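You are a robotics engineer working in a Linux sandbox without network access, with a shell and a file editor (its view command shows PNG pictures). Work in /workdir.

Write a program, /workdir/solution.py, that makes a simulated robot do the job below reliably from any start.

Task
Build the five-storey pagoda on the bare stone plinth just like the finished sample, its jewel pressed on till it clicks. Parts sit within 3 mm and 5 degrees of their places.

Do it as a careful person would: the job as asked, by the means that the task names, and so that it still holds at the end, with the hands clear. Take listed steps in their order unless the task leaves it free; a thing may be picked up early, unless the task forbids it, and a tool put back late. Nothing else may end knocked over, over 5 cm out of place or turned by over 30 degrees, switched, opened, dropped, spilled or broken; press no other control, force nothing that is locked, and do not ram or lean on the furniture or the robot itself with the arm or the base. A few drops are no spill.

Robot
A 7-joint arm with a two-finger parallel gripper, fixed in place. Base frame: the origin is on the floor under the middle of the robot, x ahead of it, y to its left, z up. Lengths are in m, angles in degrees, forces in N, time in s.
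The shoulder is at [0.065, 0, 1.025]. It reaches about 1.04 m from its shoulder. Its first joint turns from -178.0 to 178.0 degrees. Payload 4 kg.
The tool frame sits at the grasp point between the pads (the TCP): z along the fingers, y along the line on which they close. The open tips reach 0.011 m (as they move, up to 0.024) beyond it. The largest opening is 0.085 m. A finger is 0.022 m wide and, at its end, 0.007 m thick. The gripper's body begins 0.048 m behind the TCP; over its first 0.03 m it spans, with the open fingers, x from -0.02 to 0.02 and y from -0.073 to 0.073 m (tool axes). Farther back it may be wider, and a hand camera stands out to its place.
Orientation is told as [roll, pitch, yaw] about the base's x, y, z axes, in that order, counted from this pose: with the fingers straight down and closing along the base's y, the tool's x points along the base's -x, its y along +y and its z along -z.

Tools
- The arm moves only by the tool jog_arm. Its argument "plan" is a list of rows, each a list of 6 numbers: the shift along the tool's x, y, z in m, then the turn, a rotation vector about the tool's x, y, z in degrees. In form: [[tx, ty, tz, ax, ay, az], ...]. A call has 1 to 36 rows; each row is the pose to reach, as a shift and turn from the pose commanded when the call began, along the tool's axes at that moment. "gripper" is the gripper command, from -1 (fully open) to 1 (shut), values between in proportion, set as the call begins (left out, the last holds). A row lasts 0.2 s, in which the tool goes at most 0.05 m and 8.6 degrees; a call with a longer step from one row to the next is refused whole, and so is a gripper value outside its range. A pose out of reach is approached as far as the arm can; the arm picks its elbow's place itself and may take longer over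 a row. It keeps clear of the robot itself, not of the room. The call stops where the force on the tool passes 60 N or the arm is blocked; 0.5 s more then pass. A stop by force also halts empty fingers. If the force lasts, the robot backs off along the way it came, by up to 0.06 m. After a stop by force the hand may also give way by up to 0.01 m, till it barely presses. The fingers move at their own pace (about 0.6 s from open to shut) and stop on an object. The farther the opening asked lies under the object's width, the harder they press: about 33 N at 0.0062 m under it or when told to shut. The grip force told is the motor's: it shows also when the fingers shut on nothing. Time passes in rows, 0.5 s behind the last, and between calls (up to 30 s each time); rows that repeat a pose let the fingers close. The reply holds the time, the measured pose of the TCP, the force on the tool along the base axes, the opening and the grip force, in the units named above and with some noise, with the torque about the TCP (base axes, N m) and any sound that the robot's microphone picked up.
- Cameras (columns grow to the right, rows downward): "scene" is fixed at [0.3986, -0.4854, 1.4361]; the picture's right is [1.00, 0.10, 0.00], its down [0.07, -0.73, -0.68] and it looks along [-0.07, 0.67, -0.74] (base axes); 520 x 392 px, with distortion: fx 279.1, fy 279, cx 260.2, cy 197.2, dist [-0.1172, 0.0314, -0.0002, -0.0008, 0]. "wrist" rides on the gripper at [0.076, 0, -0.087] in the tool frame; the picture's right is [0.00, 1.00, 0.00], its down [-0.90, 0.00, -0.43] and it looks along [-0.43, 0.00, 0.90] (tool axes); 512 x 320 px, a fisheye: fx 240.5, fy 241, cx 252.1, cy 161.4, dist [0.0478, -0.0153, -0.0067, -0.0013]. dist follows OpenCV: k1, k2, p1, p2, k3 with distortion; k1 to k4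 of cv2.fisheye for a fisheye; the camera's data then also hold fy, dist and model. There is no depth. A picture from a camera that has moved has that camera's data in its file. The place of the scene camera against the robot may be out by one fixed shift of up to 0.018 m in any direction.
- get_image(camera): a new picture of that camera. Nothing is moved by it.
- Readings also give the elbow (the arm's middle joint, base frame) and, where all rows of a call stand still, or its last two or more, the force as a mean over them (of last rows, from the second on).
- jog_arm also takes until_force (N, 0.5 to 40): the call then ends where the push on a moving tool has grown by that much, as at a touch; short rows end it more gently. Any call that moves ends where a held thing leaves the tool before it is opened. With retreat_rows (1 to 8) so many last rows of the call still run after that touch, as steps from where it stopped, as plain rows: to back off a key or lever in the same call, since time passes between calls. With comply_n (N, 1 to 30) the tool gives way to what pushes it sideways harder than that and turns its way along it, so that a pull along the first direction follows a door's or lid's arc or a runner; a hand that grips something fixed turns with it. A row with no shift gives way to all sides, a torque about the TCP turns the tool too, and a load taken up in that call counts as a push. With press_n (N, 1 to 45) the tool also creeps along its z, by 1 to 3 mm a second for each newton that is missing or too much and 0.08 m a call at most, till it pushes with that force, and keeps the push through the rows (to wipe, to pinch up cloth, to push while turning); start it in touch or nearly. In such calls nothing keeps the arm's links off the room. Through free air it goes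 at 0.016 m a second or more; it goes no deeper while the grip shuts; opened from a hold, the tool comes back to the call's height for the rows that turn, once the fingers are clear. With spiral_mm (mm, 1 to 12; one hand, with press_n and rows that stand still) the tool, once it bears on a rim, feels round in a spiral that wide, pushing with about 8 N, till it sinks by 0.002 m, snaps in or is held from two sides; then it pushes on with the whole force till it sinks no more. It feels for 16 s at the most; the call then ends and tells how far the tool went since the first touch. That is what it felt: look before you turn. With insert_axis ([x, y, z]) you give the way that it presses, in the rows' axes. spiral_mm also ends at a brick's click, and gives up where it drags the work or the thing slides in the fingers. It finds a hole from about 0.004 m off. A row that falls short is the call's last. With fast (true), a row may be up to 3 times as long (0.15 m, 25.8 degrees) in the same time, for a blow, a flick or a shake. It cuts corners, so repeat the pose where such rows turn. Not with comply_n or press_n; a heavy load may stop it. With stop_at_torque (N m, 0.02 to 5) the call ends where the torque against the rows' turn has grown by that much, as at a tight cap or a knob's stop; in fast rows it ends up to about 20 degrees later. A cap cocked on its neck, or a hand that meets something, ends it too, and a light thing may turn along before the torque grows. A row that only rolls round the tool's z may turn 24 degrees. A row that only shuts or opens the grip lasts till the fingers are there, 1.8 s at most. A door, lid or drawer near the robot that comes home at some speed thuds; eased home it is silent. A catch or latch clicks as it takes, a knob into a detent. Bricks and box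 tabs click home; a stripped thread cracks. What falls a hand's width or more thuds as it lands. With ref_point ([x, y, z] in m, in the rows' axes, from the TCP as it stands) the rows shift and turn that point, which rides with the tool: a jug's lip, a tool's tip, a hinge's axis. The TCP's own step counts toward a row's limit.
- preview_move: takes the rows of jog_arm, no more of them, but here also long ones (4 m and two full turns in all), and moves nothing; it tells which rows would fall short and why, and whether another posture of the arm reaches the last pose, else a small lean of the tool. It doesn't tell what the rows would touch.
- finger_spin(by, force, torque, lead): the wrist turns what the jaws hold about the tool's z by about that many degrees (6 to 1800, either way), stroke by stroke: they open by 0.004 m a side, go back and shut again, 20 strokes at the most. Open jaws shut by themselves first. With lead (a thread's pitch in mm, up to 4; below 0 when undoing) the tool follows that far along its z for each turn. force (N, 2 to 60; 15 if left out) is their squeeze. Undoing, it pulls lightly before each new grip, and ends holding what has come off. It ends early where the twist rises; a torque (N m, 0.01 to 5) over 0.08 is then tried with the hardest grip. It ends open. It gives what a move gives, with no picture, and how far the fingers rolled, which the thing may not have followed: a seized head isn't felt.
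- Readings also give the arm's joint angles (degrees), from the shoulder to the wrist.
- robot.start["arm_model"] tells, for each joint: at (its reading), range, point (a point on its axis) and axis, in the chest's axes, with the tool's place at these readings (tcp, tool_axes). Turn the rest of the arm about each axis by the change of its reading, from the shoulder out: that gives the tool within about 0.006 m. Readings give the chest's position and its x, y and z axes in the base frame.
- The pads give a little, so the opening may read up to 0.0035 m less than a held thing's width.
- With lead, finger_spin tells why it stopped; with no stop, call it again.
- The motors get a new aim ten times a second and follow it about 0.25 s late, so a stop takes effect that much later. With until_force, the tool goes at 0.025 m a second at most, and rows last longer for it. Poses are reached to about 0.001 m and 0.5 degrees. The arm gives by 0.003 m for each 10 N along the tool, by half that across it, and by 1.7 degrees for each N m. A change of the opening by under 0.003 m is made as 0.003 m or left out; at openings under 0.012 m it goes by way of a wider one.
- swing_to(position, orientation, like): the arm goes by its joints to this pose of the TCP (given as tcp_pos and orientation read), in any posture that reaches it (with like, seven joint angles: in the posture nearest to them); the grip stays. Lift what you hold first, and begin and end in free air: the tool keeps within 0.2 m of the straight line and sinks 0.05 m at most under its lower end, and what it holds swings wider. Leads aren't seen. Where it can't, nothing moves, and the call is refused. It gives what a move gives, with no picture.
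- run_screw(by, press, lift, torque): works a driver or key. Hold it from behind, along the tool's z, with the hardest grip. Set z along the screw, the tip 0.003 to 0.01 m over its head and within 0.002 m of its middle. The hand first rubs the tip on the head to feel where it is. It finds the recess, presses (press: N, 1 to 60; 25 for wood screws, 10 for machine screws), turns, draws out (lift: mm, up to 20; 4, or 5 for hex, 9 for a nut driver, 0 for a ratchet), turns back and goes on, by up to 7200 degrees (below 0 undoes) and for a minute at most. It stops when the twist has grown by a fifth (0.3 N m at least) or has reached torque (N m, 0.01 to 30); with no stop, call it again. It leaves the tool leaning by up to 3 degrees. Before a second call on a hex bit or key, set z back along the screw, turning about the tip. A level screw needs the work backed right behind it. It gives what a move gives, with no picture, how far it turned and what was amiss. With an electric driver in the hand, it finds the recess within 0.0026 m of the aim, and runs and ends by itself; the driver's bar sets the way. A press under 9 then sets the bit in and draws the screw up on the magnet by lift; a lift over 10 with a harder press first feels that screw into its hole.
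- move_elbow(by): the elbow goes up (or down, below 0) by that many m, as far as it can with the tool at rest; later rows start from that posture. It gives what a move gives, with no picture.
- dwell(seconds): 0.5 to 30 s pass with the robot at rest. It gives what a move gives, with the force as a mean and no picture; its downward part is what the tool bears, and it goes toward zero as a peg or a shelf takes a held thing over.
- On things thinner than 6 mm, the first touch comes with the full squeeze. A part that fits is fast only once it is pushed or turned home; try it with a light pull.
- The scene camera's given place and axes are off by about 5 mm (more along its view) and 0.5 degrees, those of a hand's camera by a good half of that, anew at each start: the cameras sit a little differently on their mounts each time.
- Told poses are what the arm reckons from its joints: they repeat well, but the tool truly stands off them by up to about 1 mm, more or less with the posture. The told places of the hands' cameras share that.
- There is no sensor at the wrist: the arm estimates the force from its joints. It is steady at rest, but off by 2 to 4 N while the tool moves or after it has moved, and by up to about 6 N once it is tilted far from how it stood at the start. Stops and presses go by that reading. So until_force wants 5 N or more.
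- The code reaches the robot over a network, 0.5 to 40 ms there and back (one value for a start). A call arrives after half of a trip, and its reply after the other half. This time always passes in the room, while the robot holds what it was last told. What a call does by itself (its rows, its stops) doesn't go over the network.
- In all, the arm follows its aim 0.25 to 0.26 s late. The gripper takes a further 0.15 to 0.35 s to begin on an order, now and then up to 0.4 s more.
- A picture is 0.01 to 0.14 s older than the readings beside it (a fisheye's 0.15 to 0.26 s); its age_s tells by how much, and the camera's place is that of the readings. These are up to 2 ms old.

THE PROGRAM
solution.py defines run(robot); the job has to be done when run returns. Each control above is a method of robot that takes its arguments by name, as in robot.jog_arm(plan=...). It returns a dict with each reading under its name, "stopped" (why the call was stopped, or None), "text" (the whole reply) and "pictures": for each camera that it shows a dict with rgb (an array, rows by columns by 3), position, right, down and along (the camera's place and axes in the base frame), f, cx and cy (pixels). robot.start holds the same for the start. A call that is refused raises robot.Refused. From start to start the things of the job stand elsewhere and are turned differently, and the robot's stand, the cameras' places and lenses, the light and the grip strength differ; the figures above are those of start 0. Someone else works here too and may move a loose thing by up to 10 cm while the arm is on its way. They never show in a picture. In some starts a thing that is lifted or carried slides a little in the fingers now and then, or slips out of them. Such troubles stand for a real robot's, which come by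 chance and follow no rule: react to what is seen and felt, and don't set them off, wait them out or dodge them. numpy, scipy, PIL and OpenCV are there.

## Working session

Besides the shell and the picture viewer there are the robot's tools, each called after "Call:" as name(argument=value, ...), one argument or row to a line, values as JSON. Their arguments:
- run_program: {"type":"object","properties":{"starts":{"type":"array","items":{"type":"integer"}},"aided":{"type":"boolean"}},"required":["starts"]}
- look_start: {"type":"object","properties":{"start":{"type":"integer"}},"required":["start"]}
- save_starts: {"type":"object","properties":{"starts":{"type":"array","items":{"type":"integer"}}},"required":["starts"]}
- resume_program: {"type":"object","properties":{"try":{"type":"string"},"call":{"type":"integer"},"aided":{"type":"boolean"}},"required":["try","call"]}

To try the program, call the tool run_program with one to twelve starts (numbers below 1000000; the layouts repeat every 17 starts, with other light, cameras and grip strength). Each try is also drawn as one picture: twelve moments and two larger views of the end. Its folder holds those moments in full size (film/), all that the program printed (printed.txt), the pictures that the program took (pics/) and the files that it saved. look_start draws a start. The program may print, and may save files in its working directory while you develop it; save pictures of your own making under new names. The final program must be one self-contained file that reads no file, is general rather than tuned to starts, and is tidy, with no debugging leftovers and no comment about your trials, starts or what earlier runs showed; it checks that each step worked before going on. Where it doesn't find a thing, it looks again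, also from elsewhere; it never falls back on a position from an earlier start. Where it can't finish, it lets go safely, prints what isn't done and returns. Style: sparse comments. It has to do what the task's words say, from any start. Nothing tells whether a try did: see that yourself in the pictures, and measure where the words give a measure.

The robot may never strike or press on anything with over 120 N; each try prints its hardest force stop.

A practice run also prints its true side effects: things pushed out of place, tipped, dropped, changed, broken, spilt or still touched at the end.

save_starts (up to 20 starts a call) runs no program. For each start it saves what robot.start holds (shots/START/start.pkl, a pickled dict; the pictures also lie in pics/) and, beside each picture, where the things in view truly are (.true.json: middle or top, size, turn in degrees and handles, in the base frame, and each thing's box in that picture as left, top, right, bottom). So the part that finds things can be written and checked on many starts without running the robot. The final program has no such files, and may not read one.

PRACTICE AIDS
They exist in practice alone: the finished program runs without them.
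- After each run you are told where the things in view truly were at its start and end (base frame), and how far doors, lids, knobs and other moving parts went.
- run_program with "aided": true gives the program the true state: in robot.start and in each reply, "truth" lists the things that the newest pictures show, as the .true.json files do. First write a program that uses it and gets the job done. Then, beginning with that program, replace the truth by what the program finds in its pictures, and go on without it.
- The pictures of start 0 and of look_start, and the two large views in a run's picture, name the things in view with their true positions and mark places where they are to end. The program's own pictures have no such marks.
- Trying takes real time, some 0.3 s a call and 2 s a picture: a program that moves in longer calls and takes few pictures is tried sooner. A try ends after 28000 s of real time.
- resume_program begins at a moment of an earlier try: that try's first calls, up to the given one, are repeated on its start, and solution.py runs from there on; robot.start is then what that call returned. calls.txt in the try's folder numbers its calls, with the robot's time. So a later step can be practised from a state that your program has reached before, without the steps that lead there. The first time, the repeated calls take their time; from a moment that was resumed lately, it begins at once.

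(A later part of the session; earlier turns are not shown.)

```bash
cd /workdir && wc -l dev/p*.py && cat dev/p1_kit.py dev/p2_vision.py
```

```text
  160 dev/p1_kit.py
  264 dev/p2_vision.py
   29 dev/p3a_hand.py
  162 dev/p3b_arm.py
  123 dev/p4_space.py
  212 dev/p5_find.py
  198 dev/p6_bench.py
  406 dev/p7_job.py
    9 dev/pics.py
 1563 total
"""Builds the five-storey pagoda on its plinth, part by part, guided by the wrist camera."""
from collections import Counter
from contextlib import suppress
from dataclasses import dataclass
from functools import cached_property
from itertools import product

import cv2
import numpy as np
from scipy import ndimage
from scipy.optimize import linear_sum_assignment
from scipy.sparse.csgraph import dijkstra
from scipy.spatial.transform import Rotation

MM = 1e-3
UP = np.array([0.0, 0.0, 1.0])
TABLE_GUESS = 0.73


class Trouble(Exception):
    """The job cannot go on."""


class Setback(Exception):
    """A step went wrong and can be tried again."""


# ---------------------------------------------------------------- frames

def frame(position, rotation=np.eye(3)):
    T = np.eye(4)
    T[:3, :3], T[:3, 3] = rotation, position
    return T


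def upright(position, yaw):
    cos, sin, _ = heading(yaw)
    return frame(position, [[cos, -sin, 0], [sin, cos, 0], [0, 0, 1]])


def apply(T, points):
    return points @ T[:3, :3].T + T[:3, 3]


def nudge(step):
    return frame(step[:3], Rotation.from_rotvec(step[3:]).as_matrix())


def yaw_of(T):
    return np.degrees(np.arctan2(T[1, 0], T[0, 0]))


def lean_of(T):
    return np.degrees(np.arccos(np.clip(T[2, 2], -1, 1)))


def wrap(angle, period=360):
    return (angle + period / 2) % period - period / 2


def heading(angle):
    return np.array([np.cos(np.radians(angle)), np.sin(np.radians(angle)), 0.0])


def spread(x, y, z, roll, pitch, yaw):
    """Standard deviations of a pose, from mm and degrees."""
    return np.r_[np.array([x, y, z]) * MM, np.radians([roll, pitch, yaw])]


# ---------------------------------------------------------------- the kit

def block(*rings):
    corners = (1, 1), (-1, 1), (-1, -1), (1, -1)
    return np.array([(x * w / 2, y * w / 2, z) for w, z in rings for x, y in corners]) * MM


def turned(*rings):
    return np.array([heading(a) * w / 2 + UP * z for w, z in rings for a in range(0, 360, 12)]) * MM


def fin(yaw):
    profile = (10.2, 0), (11, 9.5), (3, 15.5)
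    plate = [(s * r, t, z) for r, z in profile for s in (1, -1) for t in (0.8, -0.8)]
    return apply(upright([0, 0, 0], yaw), np.array(plate) * MM)


def tenon(width, bottom, top):
    return "wood", block((width, bottom), (width, top - 2), (width - 4, top))


@dataclass(eq=False)
class Part:
    """Sizes are in mm. Layers are convex solids, from the bottom up, in m."""
    kind: str
    name: str
    layers: list
    rise: float     # where the next part comes to rest
    grip: float     # width between the pads
    floor: float    # how low the finger tips go
    square: bool = True
    grip_turn: float = 0

    def __post_init__(self):
        points = np.concatenate([v for _, v in self.layers])
        self.height = points[:, 2].max()
        self.radius = np.hypot(points[:, 0], points[:, 1]).max()
        self.half = np.abs(points[:, :2]).max()
        self.rise, self.grip, self.floor = self.rise * MM, self.grip * MM, self.floor * MM

    def fallen(self):
        """The poses, other than upright, in which it can come to rest on a table."""
        if self.kind in ("plinth", "roof"):
            return []
        droop = 8.5 if self.kind == "mast" else 0
        turns = [Rotation.from_euler("zy", [roll, 90 + droop], degrees=True).as_matrix()
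                 for roll in ((0, 30, 60) if self.grip_turn else (0,))]
        poses = [frame([-self.height / 2, 0, self.half], turn) for turn in turns]
        return poses + [frame(UP * self.height, np.diag([1, -1, -1]))] * (self.kind in ("storey", "bead"))


def make_kit():
    kit = [Part("plinth", "plinth", [("stone", block((124, 0), (124, 10), (104, 20))), tenon(40, 20, 32)], 20, 0, 0)]
    sizes = zip(("largest", "large", "medium", "small", "smallest"), (55, 50, 45, 40, 35), (32, 24, 24, 24, 24),
                (38, 33, 28, 24, 20), (104, 95, 86, 77, 68), (35, 30, 26, 22, 18))
    for size, width, height, peg, eaves, ridge in sizes:
        walls = "red", block((width, 0), (width, height))
        tiles = "slate", block((width, 0), (eaves, 4), (eaves, 9), (ridge + 8, 17))
        kit.append(Part("storey", size + " storey", [walls, tenon(peg, height, height + 6)], height, width, 5))
        kit.append(Part("roof", size + " roof", [tiles, tenon(ridge, 17, 29)], 17, ridge, 18.7))
    foot = [("gold", block((26, 0), (26, 16))), ("gold", turned((10, 16), (10, 22), (8, 23)))]
    mast = [("gold", turned((24, 0), (24, 7.5), (21, 11.5), (14, 14))), ("gold", turned((6, 14), (6, 71), (4, 72)))]
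    collar = [("green", turned((18.5, 0), (22, 3), (22, 10)))]
    sleeve = [("gold", turned((20, 0), (16, 25)))]
    flame = [("gold", turned((14, 0), (9.5, 3))), ("gold", turned((9.5, 3), (9.5, 16))),
             ("gold", fin(0)), ("gold", fin(90))]
    jewel = [("gold", turned((12.5, 0), (15.2, 5), (15.9, 9), (14.3, 12), (7, 16), (0.5, 19)))]
    return kit + [Part("foot", "spire foot", foot, 16, 26, 3),
                  Part("mast", "mast", mast, 14, 6, 19, square=False),
                  Part("bead", "lotus collar", collar, 10, 22, 1.8, square=False),
                  Part("bead", "nine-ring sleeve", sleeve, 25, 19, 1.8, square=False),
                  Part("bead", "flame ornament", flame, 17, 21, 1.8, grip_turn=45),
                  Part("jewel", "jewel", jewel, 19, 16, 1.8, square=False)]


KIT = make_kit()
PLINTH, MAST, JEWEL = KIT[0], KIT[12], KIT[-1]


def posed(part, T):
    layers = [(material, apply(T, vertices)) for material, vertices in part.layers]
    return layers if lean_of(T) < 45 else layers[::-1]


def footing(part, T):
    """An upright frame under the middle of a part, turned with it."""
    vertices = np.concatenate([solid for _, solid in posed(part, T)])
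    along = T[:, 2] if 45 < lean_of(T) < 135 else T[:, 0]
    return upright([*apply(T, UP * part.height / 2)[:2], vertices[:, 2].min()], np.degrees(np.arctan2(along[1], along[0])))


# ---------------------------------------------------------------- pictures

NEUTRAL, WARM, RED, GREEN = range(4)
COLOUR = {"wood": WARM, "gold": WARM, "red": RED, "green": GREEN, "slate": NEUTRAL, "stone": NEUTRAL}


def grow(mask, pixels):
    kernel = cv2.getStructuringElement(cv2.MORPH_ELLIPSE, (2 * pixels + 1,) * 2)
    return cv2.dilate(mask.astype(np.uint8), kernel) > 0


def mat_tint(pictures):
    """The colour of the table's mat, sought next to the red storeys."""
    beside, everywhere = [], []
    for rgb in pictures:
        im = cv2.blur(rgb.astype(np.float32), (3, 3)) + 1
        chroma = np.log(im / im[..., 1:2])
        red = (chroma[..., 0] > 0.6) & (chroma[..., 2] > -0.6) & (im[..., 0] > 90)
        beside.append(chroma[grow(red, 12) & ~grow(red, 6)])
        everywhere.append(chroma[im[..., 1] > 70])
    beside, everywhere = np.concatenate(beside), np.concatenate(everywhere)
    if len(beside) < 300:
        return None
    tint = np.median(beside, axis=0)
    for _ in range(5):
        tint = everywhere[np.linalg.norm(everywhere - tint, axis=1) < 0.04].mean(axis=0)
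    return np.exp(tint).astype(np.float32)


class View:
    """A fisheye picture, balanced so that the mat is grey, with the hand that was in it."""

    def __init__(self, picture, tint, mount, hand):
        self.image = picture["rgb"].astype(np.float32) / tint
        self.size = np.array(self.image.shape[1::-1])
        u, _, v = np.linalg.svd(np.array([picture[axis] for axis in ("right", "down", "along")], float).T)
        self.told = frame(picture["position"], u @ v)
        self.focus = np.array([picture["f"], picture["fy"]], float)
        self.middle = np.array([picture["cx"], picture["cy"]], float)
        self.dist = np.array(picture["dist"], float)
        self.hand, self.load, self.aim = hand, (), None
        self.remount(mount)
        self.sort_colours()
        self.image[self.glare()] = 235, 200, 90
        self.sort_colours()

    def sort_colours(self):
        r, g, b = np.log(cv2.GaussianBlur(self.image, (0, 0), 0.7) + 12).transpose(2, 0, 1)
        self.colour = np.full(r.shape, NEUTRAL, np.uint8)
        self.colour[(r - b > 0.3) & (g - b > 0.12) & (r - g > -0.05)] = WARM
        self.colour[(r - g > 0.33) & (r - g > 1.1 * (g - b))] = RED
        self.colour[g - r > 0.25] = GREEN
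        self.yellow = g - b

    def glare(self):
        """Where gold shines white: small bright patches that border on deep yellow."""
        light = self.image[..., 1]
        labels, count = ndimage.label((light > max(185, 1.3 * np.median(light))) & (self.colour == NEUTRAL))
        around = cv2.dilate(labels.astype(np.float32), np.ones((7, 7), np.uint8)).astype(int) * (labels == 0)
        border, golden = (np.bincount(around[where], minlength=count + 1) for where in (around > 0, self.yellow > 0.5))
        shines = (golden > 0.08 * border) & (np.bincount(labels.ravel()) < 3000) & (np.arange(count + 1) > 0)
        return shines[labels]

    def remount(self, mount):
        camera = self.told @ nudge(mount)
        self.eye, self.axes = camera[:3, 3], camera[:3, :3]

    def bend(self, angle):
        return angle * np.polyval(np.r_[self.dist[::-1], 1], angle * angle)

    def project(self, points):
        q = (points - self.eye) @ self.axes
        r = np.hypot(q[..., 0], q[..., 1]) + 1e-12
        angle = np.minimum(np.arctan2(r, q[..., 2]), 1.45)
        return q[..., :2] * (self.bend(angle) / r)[..., None] * self.focus + self.middle

    def on_level(self, pixels, z):
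        x = (np.asarray(pixels, float) - self.middle) / self.focus
        r = np.linalg.norm(x, axis=-1, keepdims=True) + 1e-12
        angles = np.linspace(0, 1.45, 300)
        angle = np.interp(r, self.bend(angles), angles)
        rays = np.concatenate([x / r * np.sin(angle), np.cos(angle)], axis=-1) @ self.axes.T
        return self.eye + rays * ((z - self.eye[2]) / np.minimum(rays[..., 2:], -0.02))

    def inside(self, pixels, margin=3):
        in_frame = np.all((pixels >= margin) & (pixels <= self.size - 1 - margin), axis=-1)
        return in_frame & (np.linalg.norm((pixels - self.middle) / self.focus, axis=-1) < 1.04)

    def paint(self, layers, canvas=None):
        """Draws (value, convex solid) pairs, later ones over earlier ones."""
        canvas = np.zeros(self.colour.shape, np.uint8) if canvas is None else canvas
        for value, vertices in layers:
            hull = Silhouette(self, vertices, vertices.mean(axis=0))
            rim = self.project(hull.points(np.arange(0, hull.lengths.sum(), 1.0))[0])
            cv2.fillPoly(canvas, [np.round(rim * 16).astype(np.int32)], int(value), shift=4)
        return canvas

    def covered(self, solids=()):
        """Where the hand or one of these solids hides the view."""
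        return self.paint([(1, solid) for solid in solids], self.blind.copy()) > 0

    @cached_property
    def pixels(self):
        return np.stack(np.meshgrid(*map(np.arange, self.size)), axis=-1)

    @cached_property
    def blind(self):
        return self.paint([(1, solid) for solid in self.hand], (~self.inside(self.pixels, 1)).astype(np.uint8))

    @cached_property
    def mat(self):
        """Where the bare mat shows: wide, even patches of its own grey."""
        soft = np.log(cv2.GaussianBlur(self.image, (0, 0), 1.5) + 8)
        r, g, b = soft.transpose(2, 0, 1)
        even = (np.hypot(*np.gradient(g)) < 0.022) & (np.abs(r - b) < 0.06) & (np.abs(r + b - 2 * g) < 0.07)
        even = ~grow(~even | (g < np.log(50)) | self.covered(), 1)
        count, labels, stats, _ = cv2.connectedComponentsWithStats(even.astype(np.uint8), connectivity=4)
        areas = stats[:, cv2.CC_STAT_AREA]
        warmth, light = (np.bincount(labels.ravel(), x.ravel(), count) / np.maximum(areas, 1) for x in (r - b, g))
        good = (np.abs(warmth) < 0.038) & (areas > 400) & (np.arange(count) > 0)
        main = np.argmax(areas * good)
        return grow((good & (np.abs(light - light[main]) < 0.3) & (areas > areas[main] / 12))[labels], 3)


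class Silhouette:
    """The outline of a convex solid, in a pinhole view that is aimed at a point."""

    def __init__(self, view, vertices, aim):
        along = (aim - view.eye) / np.linalg.norm(aim - view.eye)
        right = np.cross(view.axes[:, 1], along)
        right /= np.linalg.norm(right)
        self.view, self.basis = view, np.array([right, np.cross(along, right), along]).T
        flat = self.flatten(vertices)
        order = cv2.convexHull(flat.astype(np.float32), returnPoints=False)[:, 0]
        self.starts, self.ends = vertices[order], vertices[np.roll(order, -1)]
        sides = flat[np.roll(order, -1)] - flat[order]
        self.lengths = np.linalg.norm(sides, axis=1) + 1e-9
        self.normals = sides[:, ::-1] * [1, -1] / self.lengths[:, None]
        self.offsets = (flat[order] * self.normals).sum(axis=1)

    def flatten(self, points):
        q = (points - self.view.eye) @ self.basis
        return q[:, :2] / np.maximum(q[:, 2:], 1e-3) * self.view.focus[0]

    def points(self, distances):
        """Points along the outline, their tangents, and whether they are clear of the corners."""
        marks = np.r_[0, np.cumsum(self.lengths)]
        side = np.clip(np.searchsorted(marks, distances) - 1, 0, len(self.lengths) - 1)
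        run, length = distances - marks[side], self.lengths[side]
        tangents = self.ends[side] - self.starts[side]
        smooth = (length < 8) | (np.minimum(run, length - run) > 1.5)
        return self.starts[side] + tangents * (run / length)[:, None], tangents, smooth

    def outside_by(self, points):
        return (self.flatten(points) @ self.normals.T - self.offsets).max(axis=1)


def outline(view, layers, beneath, covered):
    """Visible points where the colour changes at a layer's edge: points, tangents, kinds of edge."""
    aim = layers[-1][1].mean(axis=0)
    stack = list(beneath) + list(layers)
    hulls = [Silhouette(view, vertices, aim) for _, vertices in stack]
    found = []
    for k in range(len(beneath), len(stack)):
        material, hull = stack[k][0], hulls[k]
        if COLOUR[material] == NEUTRAL:
            continue
        points, tangents, keep = hull.points(np.arange(0.75, hull.lengths.sum(), 1.5))
        if material == "red":   # the windows of a wall that is seen aslant blur its lower edge
            corner, wall = stack[k][1][0], stack[k][1][4] - stack[k][1][0]
            keep &= ((points - corner) @ wall > 0.1 * wall @ wall) | (hull.outside_by(points + wall) < -16)
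        behind = np.full(len(points), NEUTRAL)
        for q, other in enumerate(hulls):
            gap = other.outside_by(points)
            if q > k:
                keep &= gap > 1.5
            elif q < k:
                behind[gap < 0] = COLOUR[stack[q][0]]
                keep &= (COLOUR[stack[q][0]] == NEUTRAL) | (np.abs(gap) > 1.5)
        pixels = view.project(points)
        keep &= (behind != COLOUR[material]) & view.inside(pixels, 5)
        u, v = np.round(pixels[keep]).astype(int).T
        keep[keep] = ~covered[v, u]
        kinds = np.where(behind == RED, NEUTRAL, COLOUR[material])
        found.append((points[keep], tangents[keep], kinds[keep]))
    return [np.concatenate(column) for column in zip(*found)]


# For each kind of edge, the two colour channels whose difference drops going outward (first: wood on red).
CONTRAST = np.array([(1, 0), (0, 2), (0, 1), (1, 0)])


def find_edges(view, points, tangents, kinds, reach):
    """Seeks each edge along its normal. Gives where it is, the normal, and whether it was found."""
    pixels = view.project(points)
    along = view.project(points + tangents * 1e-3) - pixels
    along /= np.linalg.norm(along, axis=1, keepdims=True) + 1e-12
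    normals = along[:, ::-1] * [1, -1]
    steps = np.arange(-reach - 1.5, reach + 1.6, 0.25)
    profiles = 0
    for shift in (-0.7, 0, 0.7):
        at = ((pixels + along * shift)[:, None] + normals[:, None] * steps[:, None]).astype(np.float32)
        profiles = profiles + cv2.remap(view.image, at[..., 0], at[..., 1], cv2.INTER_CUBIC) / 3
    rows = np.arange(len(points))
    high, low = (np.maximum(profiles[rows, :, channel], 0) for channel in CONTRAST[kinds].T)
    ratio = (high - low) / (high + low + 30)
    drop, steps = ratio[:, :-8] - ratio[:, 8:], steps[4:-4]
    peak = (drop * np.exp(-0.5 * (steps / (1.5 * reach)) ** 2)).argmax(axis=1)
    level = high - low * np.where(kinds == NEUTRAL, 0, 1.25)[:, None]
    slope = (level[:, :-6] - level[:, 6:])[:, 1:-1] * (np.abs(steps - steps[peak, None]) <= 1.5)
    slope = np.maximum(slope - 0.5 * slope.max(axis=1, keepdims=True), 0)
    offset = (slope * steps).sum(axis=1) / (slope.sum(axis=1) + 1e-9)
    return pixels + normals * offset[:, None], normals, (drop[rows, peak] > 0.045) & (slope.sum(axis=1) > 0)


class Edges:
    """The edges of a part as they were found in one view."""

    def __init__(self, view, layers, T, reach, beneath, covered):
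        points, tangents, kinds = outline(view, [(m, apply(T, v)) for m, v in layers], beneath, covered)
        self.view, self.sought = view, len(points)
        self.points, self.pixels, self.normals = np.zeros((0, 3)), np.zeros((0, 2)), np.zeros((0, 2))
        if self.sought:
            pixels, normals, found = find_edges(view, points, tangents, kinds, reach)
            self.points = apply(np.linalg.inv(T), points[found])
            self.pixels, self.normals = pixels[found], normals[found]

    def misfit(self, T):
        return ((self.view.project(apply(T, self.points)) - self.pixels) * self.normals).sum(axis=1)


def settle(misfit, x, sigma, scale):
    """One robust least-squares step on parameters that are believed to be 0 within sigma."""
    r = misfit(x)
    J = np.array([(misfit(x + step) - r) / 1e-5 for step in np.eye(len(x)) * 1e-5]).T
    dx = np.zeros(len(x))
    for round_ in range(8):
        weights = 0.5 / (1 + ((r + J @ dx) / (scale * (3 if round_ < 2 else 1))) ** 2)
        dx = -np.linalg.solve((J.T * weights) @ J + np.diag(sigma ** -2), (J.T * weights) @ r + x / sigma ** 2)
    return x + dx


@dataclass
class Fit:
    pose: np.ndarray
    quality: float      # the share of the outline that lies on an edge
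    sought: int


def fit(views, layers, T, sigma, reaches=(6, 4, 2.5, 2), beneath=()):
    """Moves a model, within sigma along its own axes, till its outline lies on the edges in the views."""
    covers = [view.covered(view.load) for view in views]
    x = np.zeros(6)
    for reach in reaches:
        edges = [Edges(view, layers, T @ nudge(x), reach, beneath, cover) for view, cover in zip(views, covers)]

        def misfit(step):
            return np.concatenate([e.misfit(T @ nudge(step)) for e in edges])

        x = settle(misfit, x, sigma, reach / 4)
    sought = sum(e.sought for e in edges)
    return Fit(T @ nudge(x), np.exp(-(misfit(x) / 0.9) ** 2).sum() / max(sought, 12), sought)
```

```bash
cd /workdir && cat dev/p7_job.py
```

```text
# ---------------------------------------------------------------- building

def grip_at(part, T, facing, tilt):
    """The tool pose that holds a part with the lowest corner of the pads at its floor."""
    tool = hand_at([0, 0, 0], facing, tilt)
    behind = max(4, 11 - 12 * np.sin(np.radians(tilt))) * MM
    corner = T[:3, 3] + UP * part.floor - heading(facing) * behind
    return shifted(tool, corner + tool[:3, 0] * 11 * MM - tool[:3, 2] * tip_reach(part.grip))


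def grip_facings(part, T):
    return yaw_of(T) + part.grip_turn + np.arange(0, 360, 90 if part.square else 15)


def turning_grip(part, T, facing, tilt, end_tilt):
    """The deepest grip that clears the table at both tilts, and the TCP's height over it at the second."""
    tool, end = hand_at([0, 0, 0], facing, tilt), hand_at([0, 0, 0], facing, end_tilt)
    corners = apply(tool, np.array([(x * MM, 0, tip_reach(2 * part.half)) for x in (-11, 11)]))
    vertices = np.concatenate([solid for _, solid in posed(part, T)])
    ups = UP, apply(tool @ np.linalg.inv(end), UP)
    heights = [1.8 * MM - (corners @ up).min() for up in ups]
    levels = [(vertices @ up).min() + height for up, height in zip(ups, heights)]
    return shifted(tool, np.linalg.solve([*ups, tool[:3, 1]], [*levels, T[:3, 3] @ tool[:3, 1]])), heights[1]


class Builder(Bench):
    HOVER = 0.078

    def seat(self):
        """Where the next part belongs, and how far it has to be lowered over the top of the tower."""
        below = self.built[-1]
        position = apply(self.poses[below], UP * below.rise)
        top = max(solid[:, 2].max() for solid in self.solids(self.built))
        return upright(position, yaw_of(self.poses[PLINTH])), top - position[2]

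    def plan_grip(self, part):
        """The tilt, the facings on the table and on the tower, and the opening that suit both ends best."""
        seat, depth = self.seat()
        ends = (self.poses[part], self.space([part]), self.HOVER), (seat, self.space([part, *self.built]), depth + 0.02)
        plans = []
        for tilt, spare in product(range(0, 57, 7), (0.02, 0.01)):
            spheres, total, facings = hand_spheres(part.grip + spare), tilt / 20 + 0.01 / spare, []
            for T, space, rise in ends:
                options = grip_facings(part, T)
                tools = [grip_at(part, T, facing, tilt) for facing in options]
                costs = sum(space.cost([shifted(tool, UP * rise * share) for tool in tools], spheres) for share in (0, 1))
                costs += np.abs(wrap(options - azimuth(T[:3, 3]))) / 150
                total += costs.min()
                facings.append(options[costs.argmin()])
            plans.append((total, tilt, *facings, part.grip + spare))
        print("  plan", np.array(min(plans)))  # DBG
        if min(plans)[0] > 250:
            raise Trouble(f"the hand cannot get at the {part.name}")
        return min(plans)[1:]

    def lost(self, part, why):
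        self.hint = self.poses.pop(part)[:3, 3]
        return Setback(f"the {part.name} {why}")

    def recheck(self, part, view, shift):
        """Refines a loose part's pose, or strikes it off if it is no longer there."""
        found = fit_on_table([view], part, self.poses[part], shift, (2 + shift, 3, 2))
        filled = filled_share(view, part, found.pose, self.solids(other for other in KIT if other is not part))
        print("  fit", show(footing(part, found.pose)), "%.2f %.2f" % (found.quality, filled), found.sought)  # DBG
        if found.quality < 0.4 or filled < 0.6:
            raise self.lost(part, "is not where it was")
        self.poses[part] = found.pose

    def take(self, part, grip, width, opening):
        """Shuts the fingers on a loose part. The grip is the tool's pose in the part's frame."""
        arm = self.arm

        def above(height):
            return shifted(self.poses[part] @ grip, UP * height)

        self.go(above(self.HOVER))
        view = self.look()
        self.recheck(part, view, 4)
        self.forget_moved(view)
        self.check_surroundings(part, view)
        arm.grip(opening)
        self.move([stance_of(above(self.HOVER - 0.012))])
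        if arm.feel(above(0.008), 8, 0.005) or arm.feel(above(0), 8, 0.003) and (arm.tool - above(0))[2, 3] > 0.002:
            raise self.lost(part, "has something in the fingers' way")
        report(arm, "down", above(0))  # DBG
        self.recheck(part, self.look(), 2)
        arm.grip(0)
        report(arm, "shut")  # DBG
        if abs(arm.opening - width) > 0.003:
            raise self.lost(part, "was not gripped")
        tool, T = arm.tool, self.poses.pop(part)
        hold = np.linalg.inv(grip)
        hold[:3, 3] = apply(np.linalg.inv(tool), T[:3, 3]) * [1, 0, 1]
        self.load = Load(part, width, tool, hold)

    def pick(self, part):
        """Takes an upright part off the table and gives the yaw that it is to be placed with."""
        tilt, facing, place_facing, opening = self.plan_grip(part)
        T = self.poses[part]
        self.take(part, np.linalg.inv(T) @ grip_at(part, T, facing, tilt), part.grip, opening)
        load, tool = self.load, self.arm.tool
        sight = fit([self.look()], part.layers, tool @ load.hold, spread(1, 1, 1, 1, 1, 0.5), (4, 2.5, 2))
        load.sight, load.quality = np.linalg.inv(tool) @ sight.pose, sight.quality
        print("  sight", show(np.linalg.inv(load.hold) @ load.sight), "%.2f" % sight.quality, sight.sought)  # DBG
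        self.move([stance_of(shifted(tool, UP * 0.03))], 0.012)
        return place_facing - facing + yaw_of(T)

    def plan_turn(self, part):
        """The tool poses that take a fallen part and set it down a quarter turn nearer to upright.

        Where there is no room for that, they only move it into the open with its top away from the robot."""
        T, space = self.poses[part], self.space([part])
        base, lean = footing(part, T), lean_of(T)
        spheres = hand_spheres(2 * part.half + 0.014)
        places = self.ground.cells[::8, ::8].reshape(-1, 3) * [1, 1, 0] + UP * self.table
        places = places[(space.clutter(places, part.half + 0.035) == 0) & (np.linalg.norm(places - SHOULDER, axis=1) < 0.78)]
        places = places[np.argsort(np.linalg.norm(places - base[:3, 3], axis=1))[:60]]
        ends = np.array([(*place, 0, 0, azimuth(place) + swing) for place in places for swing in range(-105, 106, 15)])
        if not len(ends):
            raise Trouble(f"there is no room to stand the {part.name} up")
        travel = np.linalg.norm(ends[:, :3] - base[:3, 3], axis=1) * 4
        plans = []
        for aside, tilt in product(range(0, 360, 90 if lean > 135 else 180), (-25, -15, -5, 10, 25, 40, 60, 70)):
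            facing, way = yaw_of(base) + aside, -1 if aside == 180 and lean < 135 else 1
            for turn, wish in ((min(lean, 180 - lean / 2), 0), (min(lean, 180 - lean / 2) - 12, 0.7), (0, 12)):
                grip, height = turning_grip(part, T, facing, tilt, tilt + way * (turn or 60))
                if not -30 < tilt + way * turn < 76:
                    continue
                stances = ends + [0, 0, height if turn else grip[2, 3] - self.table, 0, tilt + way * turn, 0]
                costs = space.cost(tools_of(stances), spheres) + travel
                if not turn:
                    costs += np.abs(wrap(stances[:, 5] - aside - azimuth(stances))) / 30
                start = space.cost([grip, shifted(grip, UP * self.HOVER)], spheres).sum() + max(-tilt, 0) / 20
                plans.append((start + wish + costs.min(), grip, tools_of(stances)[costs.argmin()]))
        cost, grip, end = min(plans, key=lambda plan: plan[0])
        print("  turn plan %.1f" % cost, stance_of(grip), stance_of(end))  # DBG
        if cost > 100:
            raise Trouble(f"the hand cannot get at the fallen {part.name}")
        return grip, end

    def stand_up(self, part):
        grip, end = self.plan_turn(part)
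        self.take(part, np.linalg.inv(self.poses[part]) @ grip, 2 * part.half, 2 * part.half + 0.014)
        self.move([stance_of(shifted(self.arm.tool, UP * 0.04))], 0.012)
        self.set_down(end)
        self.free_hand()

    def check_hold(self):
        """Looks at the part in the fingers, allows for a slide, and gives the view."""
        load, tool = self.load, self.arm.tool
        part = load.part
        self.check_grip()
        view = self.look()
        pads = upright(apply(tool @ load.hold, UP * (part.floor + 0.006)), stance_of(tool)[5])
        layers = posed(part, np.linalg.inv(pads) @ tool @ load.sight)
        fits = []
        for drop in np.r_[0, np.arange(0.003, part.height - part.floor, 0.003)]:
            fits.append(fit([view], layers, shifted(pads, -UP * drop), spread(0.03, 0.3, 2, 0.03, 1, 0.03), (4, 2.5, 2)))
            if fits[-1].quality > 0.85 * load.quality:
                break
        best = max(fits, key=lambda found: found.quality)
        slide = (pads - best.pose)[2, 3]
        print("  hold slide %.1f lean %.1f" % (slide * 1000, lean_of(best.pose)), "%.2f/%.2f" % (best.quality, load.quality), len(fits), self.arm.opening)  # DBG
        if abs(slide) > 0.0015 and best.quality > 0.6 * load.quality:
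            lower = np.linalg.inv(tool) @ shifted(tool, -UP * slide)
            load.hold, load.sight = lower @ load.hold, lower @ load.sight
        if best.quality < 0.5 * load.quality and part.height > 0.02 and part.kind != "roof" or lean_of(best.pose) > 4:
            raise Setback(f"the {part.name} turned in the fingers")
        return view

    def measure_top(self, views, shift=3):
        """Refines the pose of the tower's top (one part, or the mast with what is on it), if it is seen."""
        start = min(len(self.built) - 1, KIT.index(MAST))
        top = self.built[start:]
        base = self.poses[top[0]]
        layers = [layer for part in top for layer in posed(part, np.linalg.inv(base) @ self.poses[part])]
        beneath = self.layers(self.built[max(0, start - 4):start])
        sigma = spread(shift, shift, 0.5, 0.5, 0.5, 0.01) if top[0] is MAST else slack(top[0], shift, shift, 1)
        found = fit(views, layers, base, sigma, (2 * shift, 4, 2.5, 2), beneath)
        print("  top", show(found.pose), "%.2f" % found.quality, found.sought, "was", show(base))  # DBG
        if found.quality < 0.4:
            return False
        for part in top:
            self.poses[part] = found.pose @ np.linalg.inv(base) @ self.poses[part]
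        return True

    def top_is_there(self, views, shift=3):
        """Whether the last part shows in its place. One on the mast has to show by its own outline."""
        if not self.measure_top(views, shift):
            return False
        top = self.built[-1]
        if top.kind not in ("bead", "jewel"):
            return True
        own = fit(views, top.layers, self.poses[top], slack(top, 1, 5, 1), (3, 2.5, 2), self.layers(self.built[-8:-1]))
        print("  own", show(own.pose), "%.2f" % own.quality, own.sought)  # DBG
        return own.quality > 0.3

    def sight_tower(self, part, tool):
        """Brings the part beside the tower, over the bare mat, and checks both from there."""
        space, facing, here = self.space(), stance_of(tool)[5], self.arm.tool[:3, 3]
        options = list(product(range(70, 291, 20), np.arange(0.05, 0.12, 0.015), (0, 0.03)))
        tools = np.array([shifted(tool, heading(facing + side) * (part.half + gap) + UP * rise) for side, gap, rise in options])
        wishes = [2 * (abs(side - 180) < 25) + 12 * gap + 20 * rise for side, gap, rise in options]
        costs = (space.cost(tools, self.spheres(), 0.03) + 3 * space.clutter(tools[:, :3, 3], 1.1 * part.half)
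                 + 8 * np.linalg.norm((tools[:, :3, 3] - here)[:, :2], axis=1) + wishes)
        print("  station", options[costs.argmin()], "%.1f" % costs.min())  # DBG
        self.go(tools[costs.argmin()])
        view = self.check_hold()
        view.load = [solid for _, solid in posed(part, self.arm.tool @ self.load.hold)]
        before = self.poses[self.built[-1]]
        if not self.measure_top([view]):
            self.tower_in_doubt = True
            raise Setback("the top of the tower was not seen in its place")
        if np.linalg.norm((self.poses[self.built[-1]] - before)[:2, 3]) > 0.0025:
            self.tower_views = []
        self.tower_views.append(view)
        self.measure_top(self.tower_views)

    def check_tower(self):
        """Looks down at the part that has just been let go. The slim spire needs a look from both sides."""
        self.tower_views = [] if MAST in self.built else [self.look()]
        self.tower_in_doubt = not (self.tower_views and self.top_is_there(self.tower_views))

    def aim_for(self, part):
        """The next seat, drawn toward the plinth's axis as far as the joint's play allows."""
        seat, depth = self.seat()
        if part.kind in ("bead", "jewel"):
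            seat[:2, 3] = apply(self.poses[MAST], UP * MAST.height)[:2]
            return seat, depth
        off_axis = (self.poses[PLINTH] - seat)[:3, 3] * [1, 1, 0]
        play = (0.9 if part.kind == "roof" else 0.25) * MM
        return shifted(seat, off_axis * min(1, play / (np.linalg.norm(off_axis) + 1e-9))), depth

    def lower(self, target):
        """Feels down to a pose, going where the chamfers lead. Gives the height that is left."""
        arm, aim = self.arm, target
        arm.clicked = False
        for force in (6, 10, 14):
            arm.feel(shifted(aim, -UP * 0.004), force, 0.002)
            report(arm, "in", target)  # DBG
            left = arm.tool[2, 3] - target[2, 3]
            if left < (0.003 if self.load.part is JEWEL else 0.002) or arm.clicked or arm.dropped:
                break
            aim = shifted(arm.tool, -UP * left)
        return left

    def place(self, part, yaw):
        arm = self.arm
        quarter = yaw - yaw_of(self.poses[PLINTH])

        def tool_for(seat):
            return upright(seat[:3, 3], yaw_of(seat) + quarter) @ np.linalg.inv(self.load.hold)

        for _ in range(3):
            seat, depth = self.seat()
            self.sight_tower(part, shifted(tool_for(seat), UP * (depth + 0.02)))
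            seat, depth = self.aim_for(part)
            target = tool_for(seat)
            self.move([stance_of(shifted(target, UP * (depth + 0.018)))])
            self.move([stance_of(shifted(target, UP * (depth + 0.007)))], 0.005)
            report(arm, "entry", shifted(target, UP * (depth + 0.007)))  # DBG
            left = self.lower(target)
            self.check_grip()
            if part is JEWEL and left < 0.004:
                arm.press((9, 12, 15))
                break
            if left < 0.0028 or arm.clicked:
                break
            arm.follow([stance_of(shifted(arm.tool, UP * (depth + 0.015)))], 0.01)
        else:
            raise Setback(f"the {part.name} did not go on")
        self.count_as_built()
        arm.grip(part.grip + 0.016)
        arm.follow([stance_of(shifted(arm.tool, UP * (max(depth, part.height) + 0.025)))], 0.012)
        arm.grip(FULL_OPENING)
        self.check_tower()

    def count_as_built(self):
        """Takes the load for the tower's new top, till a look shows otherwise."""
        part, T = self.load.part, self.arm.tool @ self.load.hold
        self.poses[part] = upright(self.seat()[0][:3, 3], yaw_of(T))
        self.built.append(part)
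        self.load, self.tower_in_doubt = None, True

    def press_jewel(self):
        """Presses with the shut fingers on a jewel that sits on the mast but has not clicked."""
        arm, peak = self.arm, apply(self.poses[JEWEL], UP * JEWEL.height)
        tools = [hand_at(peak, azimuth(peak), tilt) @ frame([0, 0, -tip_reach(0)]) for tilt in range(0, 50, 4)]
        costs = self.space(self.built).cost([shifted(tool, UP * 0.02) for tool in tools], hand_spheres(0))
        tool = tools[np.argmin(costs + np.arange(len(tools)) / 4)]
        self.go(shifted(tool, UP * 0.025))
        arm.grip(0)
        if arm.feel(shifted(tool, -UP * 0.004), 6, 0.001):
            arm.press((9, 13, 18, 24, 31, 40))
        arm.follow([stance_of(shifted(tool, UP * 0.025))], 0.01)
        arm.grip(FULL_OPENING)
        self.check_tower()
        if not arm.clicked:
            raise Setback("the jewel did not click")

    def inspect_tower(self):
        """Looks at the tower's top from both sides. A top part that is gone is struck off."""
        top = self.built[-1]
        place = apply(self.poses[top], UP * top.height)
        self.tower_views = views = [self.look_at(place, 0.05, turn, 0) for turn in (-50, 50)]
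        self.tower_in_doubt = False
        if self.top_is_there(views, shift=5):
            return
        self.built.pop()
        if self.built and not self.measure_top(views):
            self.built.append(top)
            raise Trouble("the tower is not as it was built")
        raise self.lost(top, "is not in its place")

    def set_down(self, tool):
        """Sets the held part on the table, with the tool at about this pose, and lets go."""
        arm = self.arm
        self.go(shifted(tool, UP * 0.045))
        arm.feel(shifted(tool, -UP * 0.004), 6, 0.003)
        report(arm, "set down", tool)  # DBG
        self.hint, self.load = np.r_[arm.tool[:2, 3], self.table], None

    def free_hand(self):
        """Puts back what is still held, opens the fingers and lifts them clear."""
        arm = self.arm
        for _ in range(3):
            if self.holding():
                with suppress(Setback):
                    self.set_down(self.load.origin)
        if self.holding():
            arm.feel(shifted(arm.tool, UP * (self.table - arm.tool[2, 3])), 6, 0.005)
        if self.load is not None:
            off_seat = (arm.tool @ self.load.hold - self.seat()[0])[:2, 3]
            if np.linalg.norm(off_seat) < 0.015:
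                self.count_as_built()
            self.hint, self.load = np.r_[arm.tool[:2, 3], self.table], None
        if arm.reading["gripper_force"] > 5:
            arm.grip(arm.opening + 0.016)
        arm.follow([stance_of(shifted(arm.tool, UP * max(0.02, self.table + 0.125 - arm.tool[2, 3])))], 0.015)
        arm.grip(FULL_OPENING)

    def next_step(self):
        if not self.surveyed:
            self.survey()
            for part, T in self.poses.items():  # DBG
                print("   ", part.name, show(T))  # DBG
        elif self.tower_in_doubt:
            self.inspect_tower()
        elif JEWEL in self.built:
            self.press_jewel()
        else:
            for part in KIT[len(self.built):]:
                self.search(part)
            self.built = self.built or [PLINTH]
            part = KIT[len(self.built)]
            self.robot.snapshot(self)  # DBG
            print("==", part.name, self.arm.reading["t"])  # DBG
            if lean_of(self.poses[part]) > 45:
                self.stand_up(part)
                raise Setback(f"the {part.name} had fallen over")
            self.place(part, self.pick(part))

    def still_to_do(self):
        jobs = [f"put on the {part.name}" for part in KIT[max(len(self.built), 1):]]
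        return jobs + ["press the jewel home"] * (not self.arm.clicked) + ["check the tower's top"] * self.tower_in_doubt

    def build(self):
        setbacks = Counter()
        while self.still_to_do():
            try:
                self.next_step()
            except (Setback, self.robot.Refused) as setback:
                setbacks[len(self.built)] += 1
                if setbacks[len(self.built)] > 8:
                    raise Trouble(setback) from None
                print(f"Trying again: {setback}.")
                self.free_hand()
                if self.arm.tangled:
                    self.withdraw()

    def withdraw(self):
        """Takes the hand up and back toward the robot, and sets the wrist right."""
        facing = azimuth(self.arm.tool[:3, 3])
        rest = hand_at(SHOULDER + heading(facing) * 0.4 + UP * 0.16, facing, 25)
        if self.ground is not None:
            with suppress(Setback):
                self.go(rest)
        if self.arm.tangled and self.arm.tool[2, 3] > self.table + 0.4:
            self.arm.unwind(rest)


def run(robot):
    robot = Recorder(robot)  # DBG
    builder = Builder(robot)
    try:
        builder.build()
    except (Trouble, robot.Refused) as trouble:
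        print(f"Stopped: {trouble}.")
    except Exception:  # DBG
        import traceback; print("E" + traceback.format_exc())  # DBG
    with suppress(robot.Refused):
        builder.free_hand()
        builder.withdraw()
    left = builder.still_to_do()
    print("Not done: " + ", ".join(left) + "." if left else "The pagoda is built and its jewel has clicked home.")
    robot.save(builder)  # DBG
```

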